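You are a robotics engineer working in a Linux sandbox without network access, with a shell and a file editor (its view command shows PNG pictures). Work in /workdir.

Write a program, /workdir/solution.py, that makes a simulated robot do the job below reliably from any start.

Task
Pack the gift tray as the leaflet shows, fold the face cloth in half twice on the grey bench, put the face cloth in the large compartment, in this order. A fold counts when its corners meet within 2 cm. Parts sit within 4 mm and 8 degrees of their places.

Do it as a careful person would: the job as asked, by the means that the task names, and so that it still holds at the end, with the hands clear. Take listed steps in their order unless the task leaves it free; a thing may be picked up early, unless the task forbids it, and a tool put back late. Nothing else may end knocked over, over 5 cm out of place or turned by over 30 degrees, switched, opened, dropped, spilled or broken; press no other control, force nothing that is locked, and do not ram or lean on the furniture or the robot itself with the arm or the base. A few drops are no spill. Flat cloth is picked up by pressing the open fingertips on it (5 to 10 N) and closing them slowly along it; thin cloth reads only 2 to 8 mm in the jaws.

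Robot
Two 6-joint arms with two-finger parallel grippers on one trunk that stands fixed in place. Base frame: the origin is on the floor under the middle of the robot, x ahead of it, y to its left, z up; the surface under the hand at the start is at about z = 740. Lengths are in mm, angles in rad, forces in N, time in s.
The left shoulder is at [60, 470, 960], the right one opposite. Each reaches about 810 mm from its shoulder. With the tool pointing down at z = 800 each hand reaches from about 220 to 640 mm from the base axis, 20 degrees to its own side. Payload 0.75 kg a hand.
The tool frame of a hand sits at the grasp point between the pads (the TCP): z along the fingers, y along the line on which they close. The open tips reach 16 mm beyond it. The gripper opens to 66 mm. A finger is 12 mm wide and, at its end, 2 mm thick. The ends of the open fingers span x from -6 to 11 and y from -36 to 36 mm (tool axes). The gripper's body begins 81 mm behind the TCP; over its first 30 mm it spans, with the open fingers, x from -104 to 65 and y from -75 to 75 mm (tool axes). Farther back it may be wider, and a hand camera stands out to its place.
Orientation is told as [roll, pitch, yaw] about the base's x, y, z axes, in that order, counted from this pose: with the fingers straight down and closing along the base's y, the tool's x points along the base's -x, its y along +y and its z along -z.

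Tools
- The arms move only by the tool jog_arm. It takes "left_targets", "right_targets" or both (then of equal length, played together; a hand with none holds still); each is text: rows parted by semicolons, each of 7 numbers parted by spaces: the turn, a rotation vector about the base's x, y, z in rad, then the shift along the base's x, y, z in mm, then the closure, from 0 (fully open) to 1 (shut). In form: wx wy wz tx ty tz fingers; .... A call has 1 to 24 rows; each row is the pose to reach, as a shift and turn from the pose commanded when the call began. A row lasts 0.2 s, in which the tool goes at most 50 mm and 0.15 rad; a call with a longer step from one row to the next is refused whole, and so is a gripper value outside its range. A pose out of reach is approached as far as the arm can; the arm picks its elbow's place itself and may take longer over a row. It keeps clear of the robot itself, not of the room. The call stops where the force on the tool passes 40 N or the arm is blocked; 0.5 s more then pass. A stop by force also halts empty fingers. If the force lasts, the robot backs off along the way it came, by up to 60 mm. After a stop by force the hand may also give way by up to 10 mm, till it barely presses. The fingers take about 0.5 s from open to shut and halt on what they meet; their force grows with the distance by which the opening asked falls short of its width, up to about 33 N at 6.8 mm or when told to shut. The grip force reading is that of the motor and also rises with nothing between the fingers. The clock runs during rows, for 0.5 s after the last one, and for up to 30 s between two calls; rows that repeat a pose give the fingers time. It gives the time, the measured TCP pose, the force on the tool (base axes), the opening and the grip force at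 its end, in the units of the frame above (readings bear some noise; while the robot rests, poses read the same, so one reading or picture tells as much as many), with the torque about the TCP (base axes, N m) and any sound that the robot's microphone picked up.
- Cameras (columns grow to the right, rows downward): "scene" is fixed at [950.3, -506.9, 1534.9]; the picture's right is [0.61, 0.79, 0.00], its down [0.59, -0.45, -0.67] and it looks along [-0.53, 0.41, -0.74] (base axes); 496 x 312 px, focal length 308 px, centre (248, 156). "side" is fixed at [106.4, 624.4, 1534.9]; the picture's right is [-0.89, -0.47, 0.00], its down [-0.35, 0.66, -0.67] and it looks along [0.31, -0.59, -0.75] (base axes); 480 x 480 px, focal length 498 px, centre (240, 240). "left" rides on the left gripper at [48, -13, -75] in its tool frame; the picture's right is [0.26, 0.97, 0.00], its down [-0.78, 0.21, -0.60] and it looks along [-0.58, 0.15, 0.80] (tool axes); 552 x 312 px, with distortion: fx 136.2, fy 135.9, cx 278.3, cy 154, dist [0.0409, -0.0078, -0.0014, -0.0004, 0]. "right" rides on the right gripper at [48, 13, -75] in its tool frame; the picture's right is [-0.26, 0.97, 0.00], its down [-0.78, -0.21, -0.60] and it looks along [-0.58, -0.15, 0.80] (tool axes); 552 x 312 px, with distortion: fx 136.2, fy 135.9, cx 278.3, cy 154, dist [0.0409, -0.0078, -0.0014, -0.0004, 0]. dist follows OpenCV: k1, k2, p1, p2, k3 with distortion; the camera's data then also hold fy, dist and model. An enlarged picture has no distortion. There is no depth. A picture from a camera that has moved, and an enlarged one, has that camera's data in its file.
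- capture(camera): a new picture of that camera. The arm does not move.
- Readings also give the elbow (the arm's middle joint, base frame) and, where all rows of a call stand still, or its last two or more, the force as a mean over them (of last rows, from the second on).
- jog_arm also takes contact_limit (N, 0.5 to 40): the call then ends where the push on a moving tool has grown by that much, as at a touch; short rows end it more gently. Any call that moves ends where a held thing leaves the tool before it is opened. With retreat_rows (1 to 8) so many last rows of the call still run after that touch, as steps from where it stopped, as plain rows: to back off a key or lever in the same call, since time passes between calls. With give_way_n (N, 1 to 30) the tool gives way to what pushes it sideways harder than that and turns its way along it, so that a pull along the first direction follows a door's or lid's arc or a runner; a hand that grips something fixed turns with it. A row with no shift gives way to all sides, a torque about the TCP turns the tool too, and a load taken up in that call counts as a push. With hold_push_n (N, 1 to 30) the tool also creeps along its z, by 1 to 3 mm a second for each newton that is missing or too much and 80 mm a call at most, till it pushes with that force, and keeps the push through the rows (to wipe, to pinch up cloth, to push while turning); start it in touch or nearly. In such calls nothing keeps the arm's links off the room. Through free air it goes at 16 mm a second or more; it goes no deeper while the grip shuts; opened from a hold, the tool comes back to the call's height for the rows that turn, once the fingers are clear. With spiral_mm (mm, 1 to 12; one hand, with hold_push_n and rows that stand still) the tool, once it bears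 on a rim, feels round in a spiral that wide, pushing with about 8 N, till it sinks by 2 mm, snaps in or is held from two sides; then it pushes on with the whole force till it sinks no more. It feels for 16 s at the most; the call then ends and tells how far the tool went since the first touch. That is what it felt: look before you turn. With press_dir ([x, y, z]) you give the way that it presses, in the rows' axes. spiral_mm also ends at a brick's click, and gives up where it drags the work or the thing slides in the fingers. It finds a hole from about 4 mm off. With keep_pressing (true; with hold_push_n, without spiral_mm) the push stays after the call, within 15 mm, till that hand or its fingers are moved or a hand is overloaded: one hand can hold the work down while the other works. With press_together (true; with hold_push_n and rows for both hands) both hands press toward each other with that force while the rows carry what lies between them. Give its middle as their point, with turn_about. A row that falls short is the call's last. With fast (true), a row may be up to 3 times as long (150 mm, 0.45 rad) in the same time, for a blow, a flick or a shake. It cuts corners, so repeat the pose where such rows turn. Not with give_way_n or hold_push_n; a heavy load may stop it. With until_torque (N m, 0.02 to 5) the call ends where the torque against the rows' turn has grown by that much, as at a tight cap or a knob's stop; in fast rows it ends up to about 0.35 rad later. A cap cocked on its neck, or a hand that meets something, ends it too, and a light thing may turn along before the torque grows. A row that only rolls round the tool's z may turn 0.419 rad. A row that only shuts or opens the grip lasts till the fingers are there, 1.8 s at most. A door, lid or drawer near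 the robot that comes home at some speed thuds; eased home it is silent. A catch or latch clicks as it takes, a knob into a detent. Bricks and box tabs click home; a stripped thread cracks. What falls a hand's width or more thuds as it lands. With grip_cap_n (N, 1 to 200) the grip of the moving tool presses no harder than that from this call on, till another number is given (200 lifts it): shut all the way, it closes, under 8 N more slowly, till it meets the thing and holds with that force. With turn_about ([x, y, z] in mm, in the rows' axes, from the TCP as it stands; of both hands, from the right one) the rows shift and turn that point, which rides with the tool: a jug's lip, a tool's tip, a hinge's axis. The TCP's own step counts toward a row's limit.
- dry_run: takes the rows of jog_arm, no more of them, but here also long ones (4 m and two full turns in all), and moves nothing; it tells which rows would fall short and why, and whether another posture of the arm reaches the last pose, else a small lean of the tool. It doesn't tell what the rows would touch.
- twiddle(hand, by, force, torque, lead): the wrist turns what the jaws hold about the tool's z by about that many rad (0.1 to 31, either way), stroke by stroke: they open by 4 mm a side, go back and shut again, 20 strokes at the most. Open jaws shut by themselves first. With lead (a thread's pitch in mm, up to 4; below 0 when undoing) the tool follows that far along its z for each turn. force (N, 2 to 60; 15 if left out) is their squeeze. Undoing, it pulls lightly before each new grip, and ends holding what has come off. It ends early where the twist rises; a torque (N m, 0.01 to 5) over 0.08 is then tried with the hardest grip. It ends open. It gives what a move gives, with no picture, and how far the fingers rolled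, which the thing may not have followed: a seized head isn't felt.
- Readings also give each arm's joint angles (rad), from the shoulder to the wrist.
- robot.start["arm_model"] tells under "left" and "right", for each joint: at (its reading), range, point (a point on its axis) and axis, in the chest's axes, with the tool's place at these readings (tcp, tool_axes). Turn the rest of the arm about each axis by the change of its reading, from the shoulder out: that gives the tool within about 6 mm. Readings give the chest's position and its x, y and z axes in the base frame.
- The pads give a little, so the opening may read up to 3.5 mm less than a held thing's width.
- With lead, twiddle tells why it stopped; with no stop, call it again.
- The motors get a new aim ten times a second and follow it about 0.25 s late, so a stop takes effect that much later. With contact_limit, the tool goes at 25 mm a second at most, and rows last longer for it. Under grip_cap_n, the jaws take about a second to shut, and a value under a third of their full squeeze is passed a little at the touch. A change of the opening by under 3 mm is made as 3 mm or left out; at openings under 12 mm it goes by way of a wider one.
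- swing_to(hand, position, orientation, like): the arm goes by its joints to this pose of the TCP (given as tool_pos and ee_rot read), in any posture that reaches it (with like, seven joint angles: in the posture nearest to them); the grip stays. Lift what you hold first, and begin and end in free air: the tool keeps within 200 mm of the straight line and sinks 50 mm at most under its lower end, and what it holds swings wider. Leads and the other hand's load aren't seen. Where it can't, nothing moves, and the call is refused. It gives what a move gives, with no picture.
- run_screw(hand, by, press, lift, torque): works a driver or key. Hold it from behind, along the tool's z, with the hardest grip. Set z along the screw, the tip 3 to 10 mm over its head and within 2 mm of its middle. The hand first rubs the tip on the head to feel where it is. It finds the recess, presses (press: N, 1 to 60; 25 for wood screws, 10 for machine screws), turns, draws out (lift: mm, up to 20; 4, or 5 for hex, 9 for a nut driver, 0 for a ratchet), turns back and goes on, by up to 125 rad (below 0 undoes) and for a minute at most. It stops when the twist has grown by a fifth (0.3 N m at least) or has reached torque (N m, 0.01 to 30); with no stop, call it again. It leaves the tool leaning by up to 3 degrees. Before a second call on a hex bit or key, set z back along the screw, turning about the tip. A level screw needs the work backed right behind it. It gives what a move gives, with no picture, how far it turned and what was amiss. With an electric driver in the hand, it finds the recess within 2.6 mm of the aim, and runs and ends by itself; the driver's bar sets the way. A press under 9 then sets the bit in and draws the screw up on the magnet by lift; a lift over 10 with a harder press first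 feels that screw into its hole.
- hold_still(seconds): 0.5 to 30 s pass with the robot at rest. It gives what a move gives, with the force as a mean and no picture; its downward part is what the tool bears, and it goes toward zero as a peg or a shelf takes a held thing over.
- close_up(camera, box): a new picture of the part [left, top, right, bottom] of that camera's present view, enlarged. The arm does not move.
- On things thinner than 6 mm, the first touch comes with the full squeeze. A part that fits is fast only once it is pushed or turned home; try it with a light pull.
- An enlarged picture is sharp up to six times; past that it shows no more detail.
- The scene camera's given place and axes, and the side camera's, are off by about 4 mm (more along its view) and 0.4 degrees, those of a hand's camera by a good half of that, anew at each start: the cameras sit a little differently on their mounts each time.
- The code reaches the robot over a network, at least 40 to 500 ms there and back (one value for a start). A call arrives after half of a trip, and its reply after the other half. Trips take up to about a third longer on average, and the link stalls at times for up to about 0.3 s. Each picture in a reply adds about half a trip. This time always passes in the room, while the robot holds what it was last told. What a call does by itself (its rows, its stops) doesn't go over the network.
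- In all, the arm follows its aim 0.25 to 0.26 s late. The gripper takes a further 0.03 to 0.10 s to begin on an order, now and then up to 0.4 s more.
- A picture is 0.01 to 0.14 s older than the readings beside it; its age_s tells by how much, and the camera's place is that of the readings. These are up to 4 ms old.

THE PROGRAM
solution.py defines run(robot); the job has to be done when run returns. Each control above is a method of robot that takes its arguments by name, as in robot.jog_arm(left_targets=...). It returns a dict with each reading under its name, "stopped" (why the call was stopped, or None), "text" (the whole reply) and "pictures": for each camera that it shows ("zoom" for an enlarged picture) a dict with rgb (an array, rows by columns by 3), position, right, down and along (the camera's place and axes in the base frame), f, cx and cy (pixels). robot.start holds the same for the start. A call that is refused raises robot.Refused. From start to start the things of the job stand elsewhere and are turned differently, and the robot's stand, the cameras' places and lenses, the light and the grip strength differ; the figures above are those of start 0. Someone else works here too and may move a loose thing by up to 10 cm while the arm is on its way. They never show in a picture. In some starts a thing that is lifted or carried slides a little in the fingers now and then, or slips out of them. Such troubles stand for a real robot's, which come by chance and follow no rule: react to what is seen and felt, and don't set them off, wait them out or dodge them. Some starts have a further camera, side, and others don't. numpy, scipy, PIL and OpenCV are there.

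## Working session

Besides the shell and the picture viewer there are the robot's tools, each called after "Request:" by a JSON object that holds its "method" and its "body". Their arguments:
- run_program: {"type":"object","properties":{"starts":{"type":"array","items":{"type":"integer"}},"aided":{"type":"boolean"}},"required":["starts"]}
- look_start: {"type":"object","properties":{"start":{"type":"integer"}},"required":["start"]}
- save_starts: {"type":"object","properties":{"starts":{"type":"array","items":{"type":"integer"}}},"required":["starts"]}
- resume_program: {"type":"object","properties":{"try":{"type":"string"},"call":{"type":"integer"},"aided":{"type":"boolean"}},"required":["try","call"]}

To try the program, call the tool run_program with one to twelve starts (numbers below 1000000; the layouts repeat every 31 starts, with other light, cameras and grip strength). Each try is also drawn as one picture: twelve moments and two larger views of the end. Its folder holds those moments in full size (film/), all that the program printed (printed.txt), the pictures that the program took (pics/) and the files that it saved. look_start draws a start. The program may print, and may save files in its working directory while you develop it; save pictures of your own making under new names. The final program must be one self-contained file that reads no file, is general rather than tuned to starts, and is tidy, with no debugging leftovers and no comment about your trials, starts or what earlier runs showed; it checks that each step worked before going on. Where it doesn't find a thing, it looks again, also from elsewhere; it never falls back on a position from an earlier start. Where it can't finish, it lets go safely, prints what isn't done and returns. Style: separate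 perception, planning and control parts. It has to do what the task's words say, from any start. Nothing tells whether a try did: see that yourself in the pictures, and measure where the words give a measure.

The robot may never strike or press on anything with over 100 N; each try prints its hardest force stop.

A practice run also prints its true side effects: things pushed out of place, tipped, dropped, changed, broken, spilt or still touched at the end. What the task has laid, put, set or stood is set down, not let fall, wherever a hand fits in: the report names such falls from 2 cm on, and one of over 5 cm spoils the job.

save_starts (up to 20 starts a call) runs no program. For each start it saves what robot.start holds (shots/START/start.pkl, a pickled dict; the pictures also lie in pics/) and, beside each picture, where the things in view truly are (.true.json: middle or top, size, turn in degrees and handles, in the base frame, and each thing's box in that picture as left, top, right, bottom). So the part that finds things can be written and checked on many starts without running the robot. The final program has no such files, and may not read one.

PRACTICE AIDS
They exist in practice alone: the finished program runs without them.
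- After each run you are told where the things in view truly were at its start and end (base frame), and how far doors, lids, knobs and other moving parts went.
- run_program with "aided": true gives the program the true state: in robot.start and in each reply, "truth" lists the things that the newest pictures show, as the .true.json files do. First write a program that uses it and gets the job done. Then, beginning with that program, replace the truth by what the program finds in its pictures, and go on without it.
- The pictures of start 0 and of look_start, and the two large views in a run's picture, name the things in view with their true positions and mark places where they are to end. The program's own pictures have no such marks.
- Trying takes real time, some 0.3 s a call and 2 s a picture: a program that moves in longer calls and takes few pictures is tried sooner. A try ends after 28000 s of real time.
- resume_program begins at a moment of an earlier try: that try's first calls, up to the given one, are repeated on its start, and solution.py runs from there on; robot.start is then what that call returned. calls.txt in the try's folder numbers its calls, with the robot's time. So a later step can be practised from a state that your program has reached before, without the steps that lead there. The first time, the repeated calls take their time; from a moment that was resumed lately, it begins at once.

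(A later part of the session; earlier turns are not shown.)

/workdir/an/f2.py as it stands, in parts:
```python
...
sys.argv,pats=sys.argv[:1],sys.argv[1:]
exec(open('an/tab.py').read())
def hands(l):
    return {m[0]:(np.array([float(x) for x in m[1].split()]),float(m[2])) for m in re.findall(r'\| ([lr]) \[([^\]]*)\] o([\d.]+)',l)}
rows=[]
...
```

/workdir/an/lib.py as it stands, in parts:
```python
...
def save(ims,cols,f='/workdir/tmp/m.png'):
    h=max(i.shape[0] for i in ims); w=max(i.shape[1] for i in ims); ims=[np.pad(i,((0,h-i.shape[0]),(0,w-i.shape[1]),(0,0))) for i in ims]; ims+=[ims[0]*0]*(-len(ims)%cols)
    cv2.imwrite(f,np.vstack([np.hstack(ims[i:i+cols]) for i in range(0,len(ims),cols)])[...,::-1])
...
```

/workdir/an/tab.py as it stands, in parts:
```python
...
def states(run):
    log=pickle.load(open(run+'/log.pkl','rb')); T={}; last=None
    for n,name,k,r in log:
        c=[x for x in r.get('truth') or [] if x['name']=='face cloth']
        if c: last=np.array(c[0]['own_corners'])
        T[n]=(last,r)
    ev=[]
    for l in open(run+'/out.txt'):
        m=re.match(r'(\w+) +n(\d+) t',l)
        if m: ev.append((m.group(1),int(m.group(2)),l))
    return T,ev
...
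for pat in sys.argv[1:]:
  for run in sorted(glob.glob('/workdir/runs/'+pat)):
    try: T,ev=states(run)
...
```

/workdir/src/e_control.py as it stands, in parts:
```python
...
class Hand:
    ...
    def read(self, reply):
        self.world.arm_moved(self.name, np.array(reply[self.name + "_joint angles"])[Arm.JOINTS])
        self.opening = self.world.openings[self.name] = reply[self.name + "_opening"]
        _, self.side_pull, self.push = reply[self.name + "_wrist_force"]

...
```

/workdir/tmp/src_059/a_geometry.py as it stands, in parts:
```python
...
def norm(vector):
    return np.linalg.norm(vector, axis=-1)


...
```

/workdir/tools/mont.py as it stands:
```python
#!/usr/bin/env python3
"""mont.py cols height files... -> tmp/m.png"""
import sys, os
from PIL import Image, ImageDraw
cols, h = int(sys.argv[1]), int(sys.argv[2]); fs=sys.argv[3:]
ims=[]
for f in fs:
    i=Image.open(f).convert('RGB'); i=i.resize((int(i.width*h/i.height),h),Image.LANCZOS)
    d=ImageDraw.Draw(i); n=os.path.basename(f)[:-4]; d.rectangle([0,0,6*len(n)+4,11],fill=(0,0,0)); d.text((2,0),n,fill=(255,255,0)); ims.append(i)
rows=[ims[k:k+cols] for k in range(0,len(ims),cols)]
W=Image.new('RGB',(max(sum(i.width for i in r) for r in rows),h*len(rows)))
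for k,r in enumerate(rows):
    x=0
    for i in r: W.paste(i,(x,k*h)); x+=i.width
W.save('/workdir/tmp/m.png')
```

View /workdir/tmp/m.png

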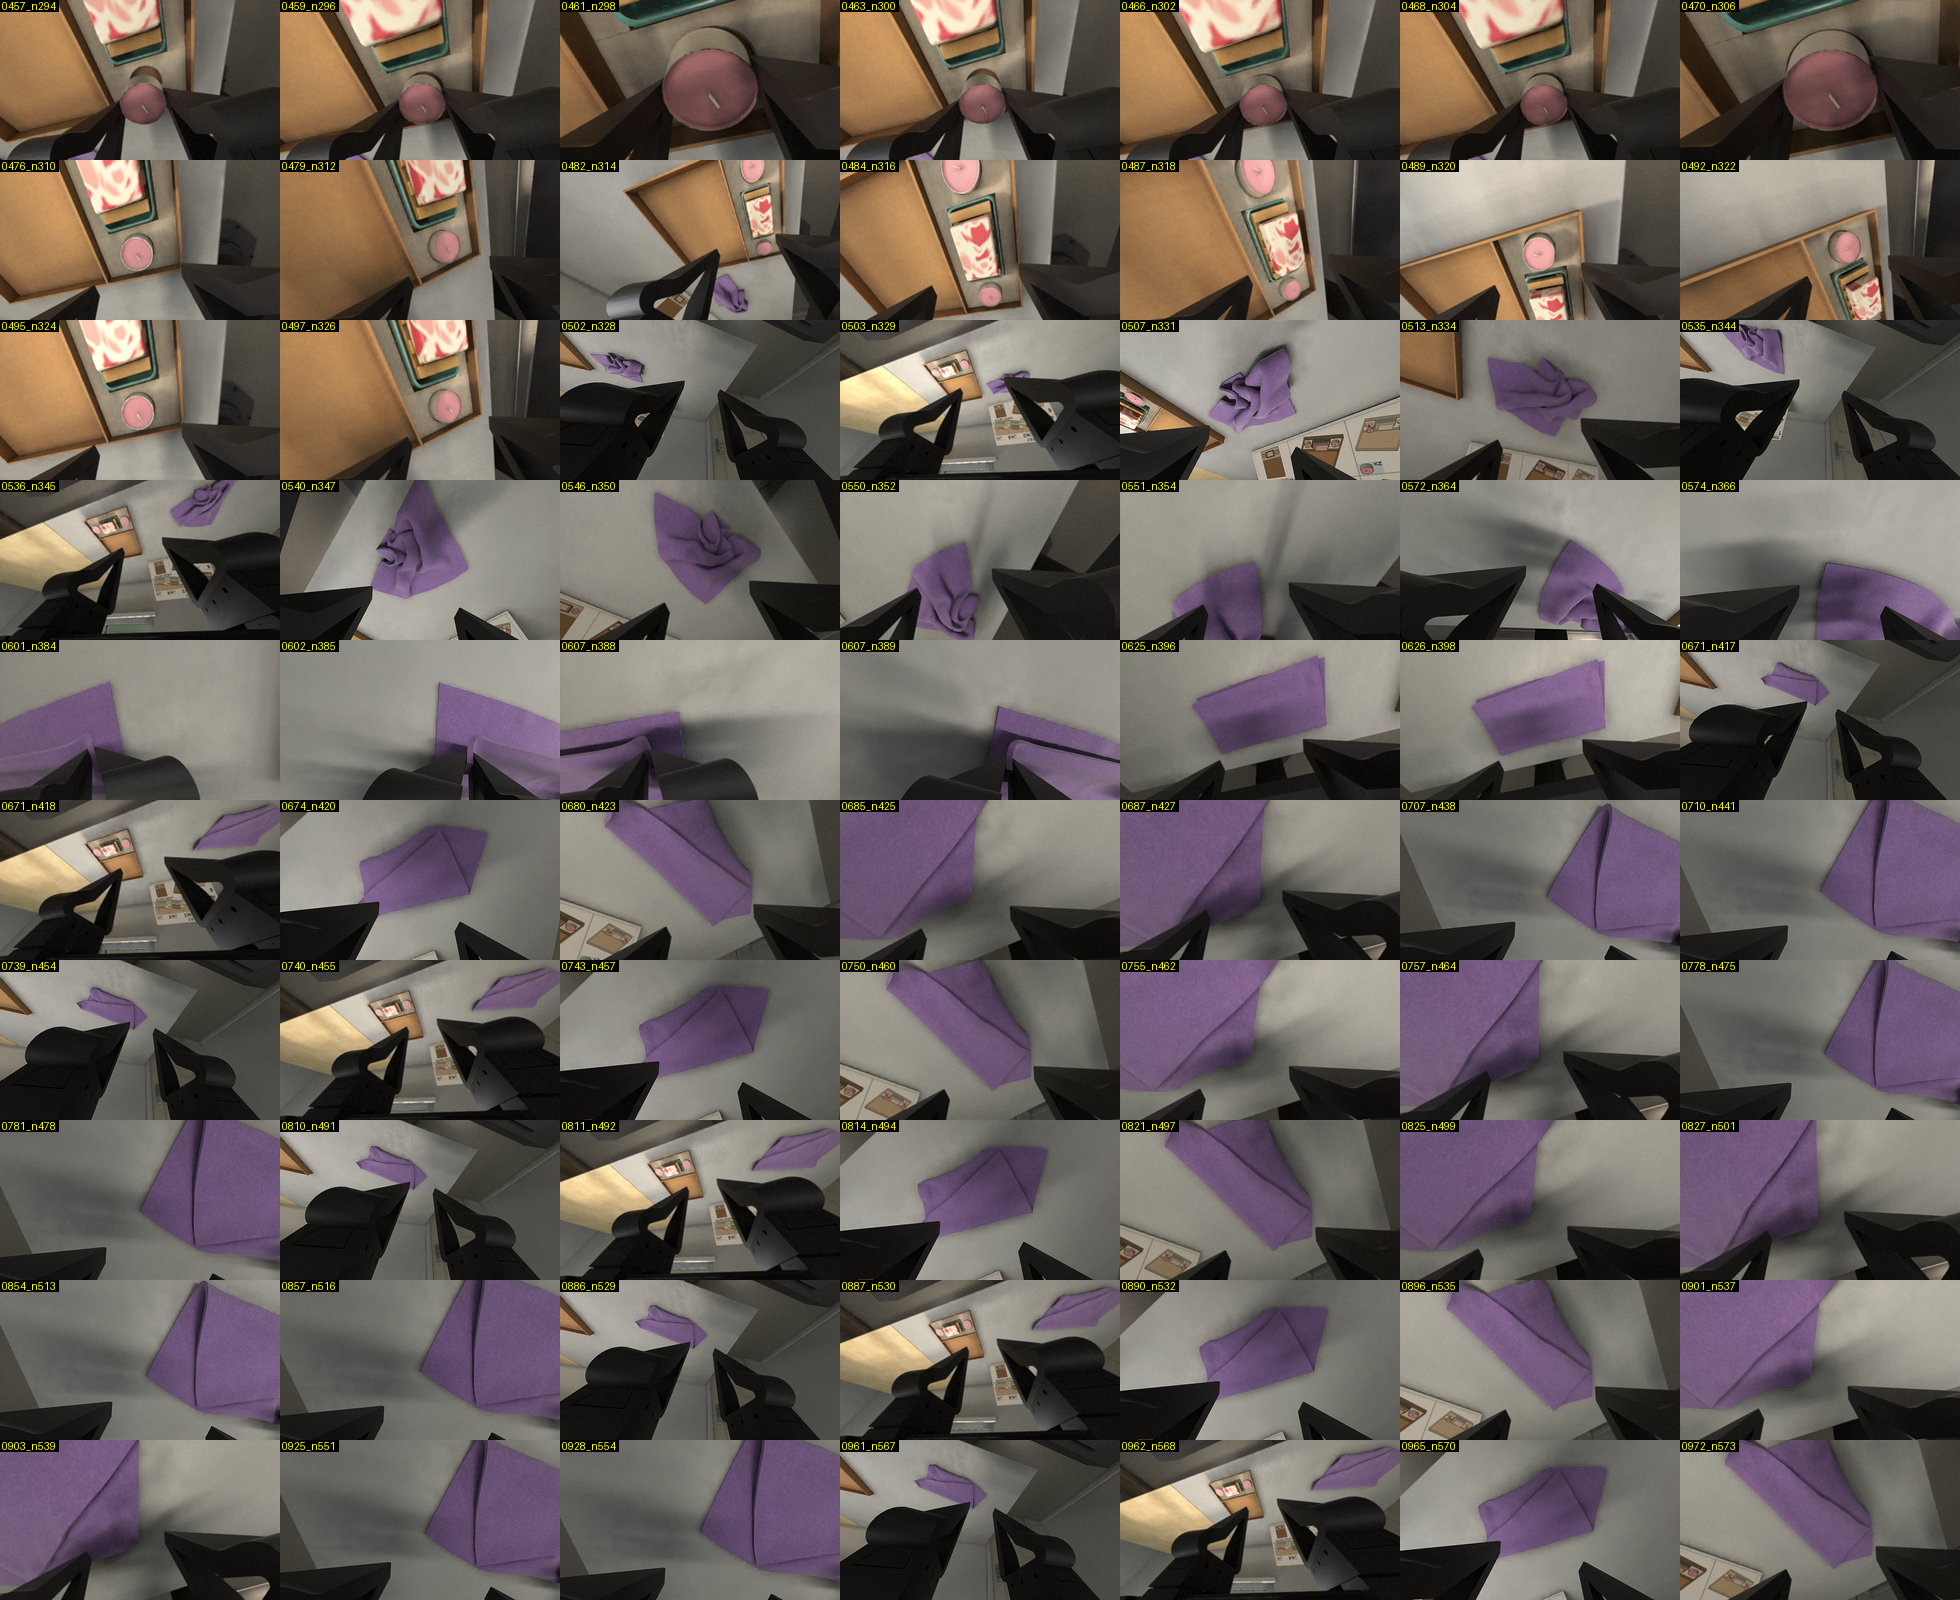

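```bash
cd /workdir; python3 tools/mont.py 8 140 $(ls tmp/q/*.png | tail -87 | head -80)
```

```text
(no output)
```

View /workdir/tmp/m.png

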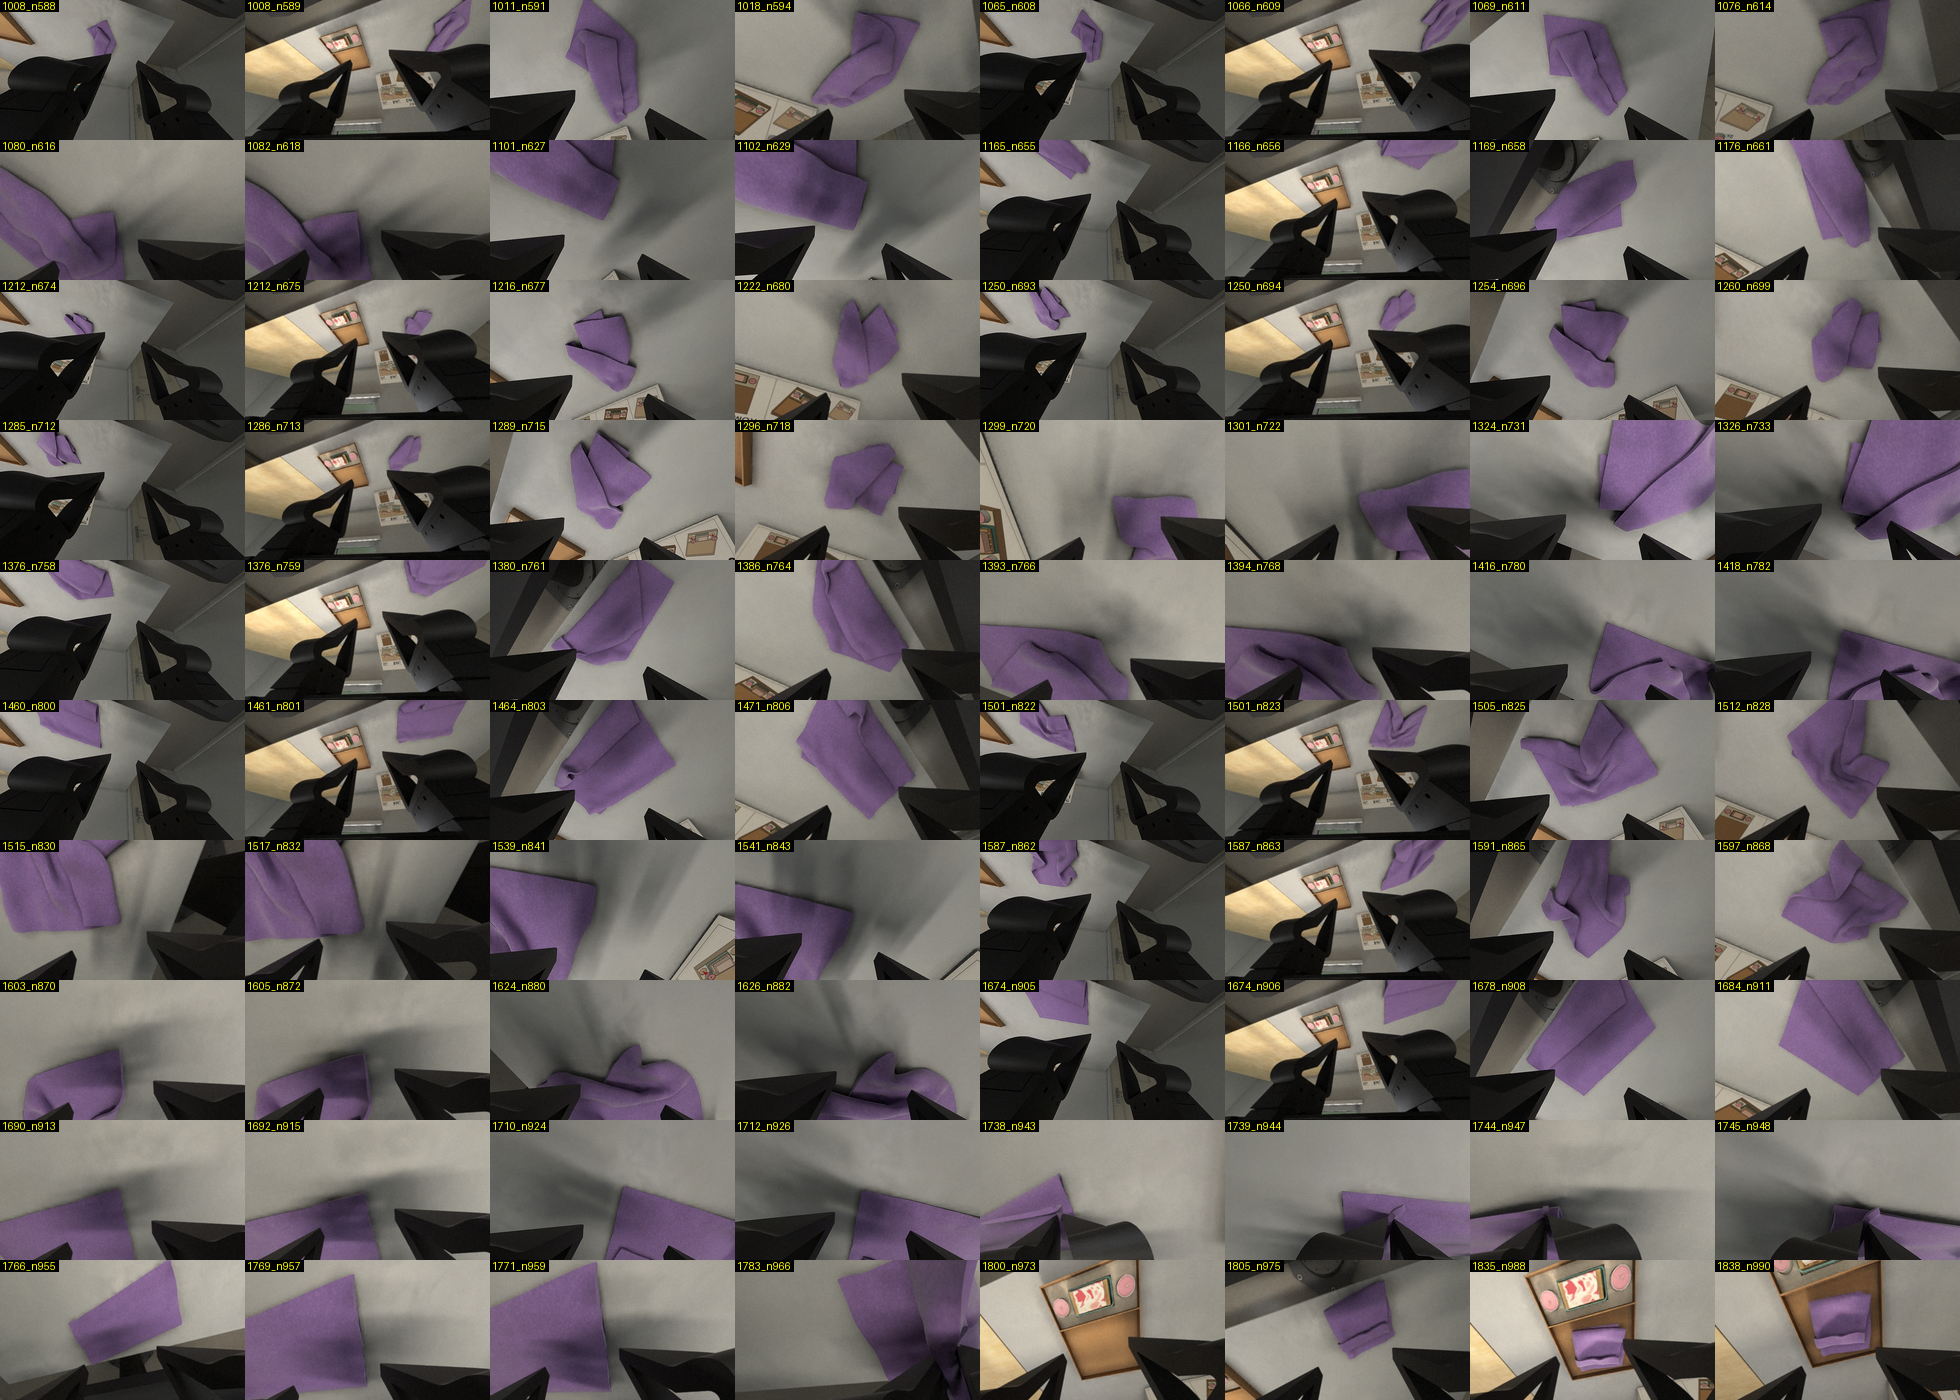

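```bash
cd /workdir; cat > an/tabs.py <<'E'
import sys,glob,re,numpy as np
sys.argv,pats=sys.argv[:1],sys.argv[1:]
exec(open('an/tab.py').read())
def hands(l):
    return {m[0]:(np.array([float(x) for x in m[1].split()]),float(m[2])) for m in re.findall(r'\| ([lr]) \[([^\]]*)\] o([\d.]+)',l)}
rows=[]
for pat in pats:
  for run in sorted(glob.glob('/workdir/runs/'+pat)):
    try: T,ev=states(run)
    except Exception: continue
    tags=[e[0] for e in ev]
    if 'STATE1' not in tags: continue
    s1=tags.index('STATE1'); h=max(k for k in range(s1) if tags[k]=='HEM')
    sp=[k for k in range(h,s1) if tags[k]=='spread']
    if len(sp)!=6: continue
    C=T[ev[s1][1]][0]
    L=np.argsort(C[:,1]); r=L[:2][np.argsort(C[L[:2],2])]; l=L[2:][np.argsort(C[L[2:],2])]; a,d,b,c=l[0],l[1],r[0],r[1]
    line=(C[a]-C[b])[:2]; line/=np.linalg.norm(line); M=np.array([[line[1],-line[0]],line])
    off=M@((C[d]+C[c]-C[a]-C[b])[:2]/2)
    E=T[ev[sp[0]][1]][0]; H=hands(ev[sp[0]][2]); F=T[ev[sp[1]][1]][0]; H1=hands(ev[sp[1]][2]); G=T[ev[sp[5]][1]][0]; H5=hands(ev[sp[5]][2])
    if len(H)<2 or len(H1)<2 or len(H5)<2: continue
    tl,tr=E[d]-H['l'][0],E[c]-H['r'][0]
    o=open(run+'/out.txt').read(); t=re.findall(r'  taut ([\d.]+)',o)
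    row=dict(run=run[-12:],off=off,tl=tl,tr=tr,ol=H['l'][1],orr=H['r'][1],span=np.linalg.norm(H5['l'][0]-H5['r'][0]),
       hang=((E[a]+E[b]-H['l'][0]-H['r'][0])/2)[1],laid=((F[a]+F[b]-H1['l'][0]-H1['r'][0])/2)[1],hland=(M@((H5['l'][0]+H5['r'][0]-G[a]-G[b])[:2]/2)),
       cland=M@((G[d]+G[c]-G[a]-G[b])[:2]/2),dz=G[d,2]-G[c,2],cspan=np.linalg.norm((G[d]-G[c])[:2]))
    rows.append(row)
    print(' '.join('%s %s'%(k,v if k=='run' else np.round(v).astype(int) if np.ndim(v) else '%4.1f'%v) for k,v in row.items()))
import pickle; pickle.dump(rows,open('tmp/tabrows.pkl','wb'))
E
python3 an/tabs.py '060*' '063*' '064*'
```

```text
run 063_start219 off [-1 19] tl [ 3  3 12] tr [16 -3 12] ol  4.1 orr  3.4 span 237.2 hang -10.7 laid -6.7 hland [-21   8] cland [-11  10] dz  3.0 cspan 242.1
run 063_start220 off [-1  7] tl [ 8  3 15] tr [ 9 -4 12] ol  2.5 orr  4.0 span 249.1 hang -10.0 laid  8.4 hland [-18   9] cland [-5  9] dz  4.0 cspan 257.1
run 063_start221 off [-5  0] tl [ 5  5 11] tr [ 3 10  8] ol  2.3 orr  2.9 span 243.1 hang -7.7 laid -12.9 hland [-14   4] cland [-8  9] dz  5.0 cspan 241.4
run 063_start223 off [-2  5] tl [ 4  1 15] tr [ 13 -13  11] ol  2.6 orr  3.0 span 241.0 hang -11.2 laid -11.8 hland [-19  16] cland [-7 11] dz  3.0 cspan 251.2
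run 063_start224 off [-1 11] tl [-1  7 16] tr [ 8 -7 12] ol  3.2 orr  3.8 span 228.8 hang  6.2 laid  6.2 hland [-16   6] cland [-8  7] dz  8.0 cspan 243.4
run 063_start228 off [ 3 10] tl [-2  4 21] tr [15 -4  2] ol  2.9 orr  3.2 span 246.9 hang -3.8 laid -0.6 hland [-15  14] cland [-6 13] dz 22.0 cspan 252.4
run 063_start232 off [ 2 13] tl [10 10  8] tr [13 -3 12] ol  4.2 orr  4.5 span 232.9 hang 23.6 laid 21.9 hland [-18   4] cland [-5  7] dz -4.0 cspan 243.5
run 063_start237 off [ 1 10] tl [ 1  5 19] tr [13 -1  8] ol  2.7 orr  3.5 span 234.8 hang -0.5 laid  4.8 hland [-15  10] cland [-7 10] dz 12.0 cspan 242.0
run 063_start250 off [-1 14] tl [15  2  3] tr [15 -3 12] ol  3.4 orr  2.7 span 232.3 hang -1.8 laid  1.5 hland [-20   7] cland [-6  9] dz -12.0 cspan 237.0
run 063_start263 off [ 0 10] tl [15  8  2] tr [13 -2  8] ol  4.2 orr  3.2 span 229.5 hang  7.2 laid  6.4 hland [-18   4] cland [-2  6] dz -7.0 cspan 238.0
run 063_start586 off [-1  9] tl [ 4  6 18] tr [13  2  5] ol  3.5 orr  5.5 span 237.4 hang 10.8 laid 18.2 hland [-15   4] cland [-3  9] dz 15.0 cspan 241.2
run 064_start281 off [-3 15] tl [17  3  4] tr [14 -2 10] ol  4.0 orr  3.0 span 231.9 hang -4.7 laid -3.6 hland [-20   7] cland [-5  9] dz -9.0 cspan 236.0
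run 064_start282 off [2 3] tl [3 2 6] tr [12 -1 11] ol  2.8 orr  3.8 span 250.3 hang -6.9 laid  3.2 hland [-16   8] cland [-5  8] dz -4.0 cspan 252.5
run 064_start283 off [0 1] tl [ 5  6 13] tr [ 3 12 10] ol  2.4 orr  4.0 span 249.8 hang 10.0 laid  7.0 hland [-14   2] cland [-6  8] dz  5.0 cspan 247.3
run 064_start285 off [ 6 -1] tl [ 7  5 26] tr [ 13 -12   7] ol  2.7 orr  3.9 span 230.8 hang  6.2 laid  4.2 hland [-16  12] cland [-2  9] dz 16.0 cspan 243.3
run 064_start286 off [-1  7] tl [ 8  7 16] tr [ 7 -4 10] ol  3.3 orr  3.6 span 235.7 hang  3.6 laid  1.2 hland [-15   5] cland [-4  8] dz  9.0 cspan 247.0
run 064_start290 off [ 0 15] tl [ 6  7 27] tr [ 8 -6 13] ol  2.6 orr  3.2 span 231.2 hang 12.1 laid 31.1 hland [-16  10] cland [-5  8] dz 12.0 cspan 239.9
run 064_start294 off [ 1 11] tl [ 8  9 12] tr [14 -2  9] ol  4.2 orr  2.9 span 229.8 hang  9.8 laid  9.5 hland [-18   5] cland [-4  8] dz  3.0 cspan 239.0
run 064_start299 off [-2  7] tl [ 9  5 12] tr [10 -2  7] ol  3.3 orr  3.0 span 236.4 hang -9.9 laid -10.2 hland [-20  10] cland [-9 10] dz  6.0 cspan 243.0
run 064_start312 off [-3 14] tl [11  4 20] tr [14 -4 13] ol  3.0 orr  3.0 span 230.5 hang -0.9 laid  6.8 hland [-20   7] cland [-7  9] dz  3.0 cspan 236.1
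run 064_start313 off [7 0] tl [-2  3 19] tr [20 -2  5] ol  2.8 orr  3.8 span 235.5 hang -9.8 laid  9.9 hland [-15   8] cland [-1  8] dz 15.0 cspan 242.3
run 064_start321 off [1 6] tl [-3  4 21] tr [10 -4 10] ol  2.7 orr  4.8 span 241.8 hang -1.2 laid  3.2 hland [-16  13] cland [-9 11] dz 10.0 cspan 249.6
```

```bash
cd /workdir; cat > an/rel1.py <<'E'
import sys,glob,re,numpy as np
sys.argv,pats=sys.argv[:1],sys.argv[1:]
exec(open('an/tab.py').read())
def hands(l):
    return {m[0]:(np.array([float(x) for x in m[1].split()]),float(m[2])) for m in re.findall(r'\| ([lr]) \[([^\]]*)\] o([\d.]+)',l)}
for pat in pats:
  for run in sorted(glob.glob('/workdir/runs/'+pat)):
    try: T,ev=states(run)
    except Exception: continue
    tags=[e[0] for e in ev]
    for s1 in [k for k in range(len(tags)) if tags[k]=='STATE1'][:1]:
        sp=max(k for k in range(s1) if tags[k]=='spread')
        C=T[ev[s1][1]][0]
        L=np.argsort(C[:,1]); r=L[:2][np.argsort(C[L[:2],2])]; l=L[2:][np.argsort(C[L[2:],2])]; a,d,b,c=l[0],l[1],r[0],r[1]
        line=(C[a]-C[b])[:2]; line/=np.linalg.norm(line); M=np.array([[line[1],-line[0],0],[*line,0],[0,0,1]])
        G=T[ev[sp][1]][0]; H=hands(ev[sp][2]); f=lambda v:'%3d %3d %2d'%tuple(np.round(M@v))
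        if len(H)<2: continue
        txt='%s hands %s ,%s'%(run[-3:],f(H['l'][0]-G[a]),f(H['r'][0]-G[b]))
        for n in range(ev[sp][1],ev[sp][1]+3):
            E=T[n][0]; txt+=' | %s ,%s (%2d)'%(f(E[d]-G[a]),f(E[c]-G[b]),(M@(E[a]-G[a]))[1])
        print(txt)
E
python3 an/rel1.py '063*' '064*'
```

```text
219 hands -23 -11 14 ,-18  27 14 | -21  -7 25 , -1  27 23 ( 0) | -17  16 23 , 10  27 11 ( 7) | -11  23 10 , 10  27 11 ( 7)
220 hands -22  -4 12 ,-15  23 12 |  -8  -1 25 , -2  18 22 ( 0) |  -5   5 12 ,  3  12 17 ( 0) |  -5   5 12 ,  5   9 12 ( 0)
221 hands -18 -12 12 , -9  20 13 | -10  -8 23 , -5  26 19 ( 0) |  -9  -4 14 ,-12  11 25 ( 0) |  -9  -4 14 , -1   4 11 ( 0)
223 hands -24  -1 12 ,-13  33 14 | -16  -2 24 ,  1  23 23 ( 0) | -11   4 12 , -3  11 24 ( 0) | -11   4 12 ,  7   6  9 ( 0)
224 hands -21 -17 14 ,-10  29 14 | -17  -8 32 ,  1  23 24 ( 0) |  -9   1 25 ,  2  16 20 ( 0) |  -8   9 12 ,  8  13 11 ( 0)
228 hands -19   0 13 ,-11  28 13 | -15   1 33 ,  4  25 12 ( 0) |  -1  10 12 ,  4  17 16 ( 2) |  -1  10 12 ,  7  16 11 ( 2)
232 hands -21 -17 14 ,-15  26 14 | -12  -9 20 ,  2  23 24 ( 0) | -11   4 19 , 14  17 12 ( 1) | -10  11 10 , 14  17 12 ( 1)
237 hands -17 -11 13 ,-14  31 14 | -15  -7 32 ,  1  28 21 ( 0) |  -6   2 23 ,  2  16 18 ( 1) |  -6   7 14 ,  7  15  9 ( 1)
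250 hands -23 -14 14 ,-18  29 14 |  -9 -10 12 , -2  28 24 ( 0) |  -6   5  8 ,  6  19 11 ( 4) |  -9  16  2 ,  6  19 11 ( 4)
259 hands -22  -7 15 , -9  28 14 | -12  -1  5 ,  7  24 17 ( 0) |  -3  12  5 , 11  19  6 ( 6) |  -2  12  6 , 11  19  6 ( 6)
263 hands -20 -19 13 ,-16  26 15 |  -5 -12 14 ,  0  24 22 ( 0) |  -3   3 12 ,  1  14 18 ( 1) |  -2  10  3 ,  4  11  9 ( 1)
586 hands -22 -15 14 , -8  24 14 | -11  -9 30 ,  6  26 15 ( 0) | -13  -1 25 ,  4  16 16 ( 0) |  -9   7 10 ,  7  10  8 ( 0)
281 hands -24 -15 13 ,-17  29 14 |  -9 -11 13 , -1  29 23 ( 0) |  -5   5  7 ,  3  19 12 ( 1) |  -7  14  0 ,  3  19 12 ( 1)
282 hands -19  -5 12 ,-13  21 14 | -12  -4 17 ,  1  20 22 ( 0) |  -1   2  5 ,  2   8 18 ( 0) |  -1   2  5 ,  5   5 10 ( 0)
283 hands -17 -11 14 ,-11  15 14 |  -7  -6 27 , -5  22 22 ( 0) |  -4  -2 13 , -6  11 26 ( 0) |  -4  -2 13 ,  3   4 10 ( 0)
285 hands -19  -9 13 ,-12  34 14 |  -5  -7 36 ,  2  24 20 ( 0) |   3  -1 12 ,  3   4 17 ( 0) |   3  -1 12 ,  9   0  5 ( 0)
286 hands -20 -14 14 ,-10  23 14 |  -7  -5 30 , -1  21 22 ( 0) |  -5   2 20 , -4  12 17 ( 0) |  -4   5 13 ,  1   9  8 ( 0)
290 hands -23 -13 13 , -9  34 14 | -11 -10 36 ,  2  27 25 ( 0) |  -7   6 22 ,  2  25 27 ( 1) |  -6  12 10 ,  7  21 22 ( 1)
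294 hands -19 -17 14 ,-18  27 14 |  -9  -9 25 ,  0  26 22 ( 0) |  -7   5 24 ,  2  16 22 ( 1) |  -3  12 11 ,  8  12  7 ( 1)
299 hands -22  -8 14 ,-17  28 13 | -14  -5 24 , -3  25 19 ( 0) |  -8   7 14 , -7  12 23 ( 0) |  -8   8 11 ,  4   7  7 ( 0)
312 hands -24 -15 13 ,-16  30 14 | -12 -11 29 , -1  29 26 ( 0) |  -8   3 24 ,  5  17 12 ( 0) |  -9  10 13 ,  5  17 12 ( 0)
313 hands -17 -13 12 ,-12  28 14 | -12  -9 28 , 10  25 14 ( 0) |   4  -1 10 , 13   9 14 (-1) |   4  -1 10 , 11   1  5 (-1)
316 hands -19   0  8 ,-13  33 14 |  -9  -1 22 ,  2  23 24 ( 0) |  -2  -4  9 ,  0  10 28 (-2) |  -2  -4  9 , 11   3  9 (-2)
321 hands -20  -3 14 ,-12  29 14 | -17  -2 34 , -2  23 24 ( 0) |  -5   5 14 , -1  13 23 ( 0) |  -5   5 13 ,  6   7  9 ( 0)
```

```bash
cd /workdir; cat > an/tabpics.py <<'E'
import sys,glob,re,numpy as np,pickle
from PIL import Image,ImageDraw
sys.argv,args=sys.argv[:1],sys.argv[1:]
exec(open('an/tab.py').read())
def hands(l):
    return {m[0]:(np.array([float(x) for x in m[1].split()]),float(m[2])) for m in re.findall(r'\| ([lr]) \[([^\]]*)\] o([\d.]+)',l)}
side=args[0]; which=int(args[1]); items=[]
for pat in args[2:]:
  for run in sorted(glob.glob('/workdir/runs/'+pat)):
    T,ev=states(run); tags=[e[0] for e in ev]
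    if 'STATE1' not in tags: continue
    s1=tags.index('STATE1'); sp=max(k for k in range(s1) if tags[k]=='spread'); C=T[ev[s1][1]][0]
    L=np.argsort(C[:,1]); r=L[:2][np.argsort(C[L[:2],2])]; l=L[2:][np.argsort(C[L[2:],2])]; a,d,b,c=l[0],l[1],r[0],r[1]
    H=hands(ev[sp][2]); h=side[0]
    if h not in H: continue
    v=(C[d]-H['l'][0]) if h=='l' else (C[c]-H['r'][0])*[1,-1,1]
    fs=[f for f in sorted(glob.glob(run+'/o*_%s.jpg'%side)) if int(f.split('/')[-1][1:4])<=ev[sp][1]]
    im=Image.open(fs[which]); im=im.crop((im.height,0,im.width,im.height)); w,hh=im.size
    im=im.crop((int(w*.2),int(hh*.35),int(w*.8) if h=='l' else int(w*.8),hh)) if h=='l' else im.crop((0,int(hh*.35),int(w*.6),hh))
    im=im.resize((330,204)); ImageDraw.Draw(im).text((2,2),'%s d %d x %d o %.1f'%(run[-3:],v[1],v[0],H[h][1]),fill=(255,255,0)); items.append((v[1],im))
items.sort(key=lambda x:x[0]); W=Image.new('RGB',(330*6,204*((len(items)+5)//6)))
for k,(_,i) in enumerate(items): W.paste(i,(330*(k%6),204*(k//6)))
W.save('tmp/m_%s.png'%side)
E
python3 an/tabpics.py left -1 '063*' '064*'; python3 an/tabpics.py right -1 '063*' '064*'; python3 -c "
from PIL import Image
a,b=Image.open('tmp/m_left.png'),Image.open('tmp/m_right.png'); W=Image.new('RGB',(a.width,a.height+b.height+10)); W.paste(a,(0,0)); W.paste(b,(0,a.height+10)); W.save('tmp/m.png')"
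```

```text
(no output)
```

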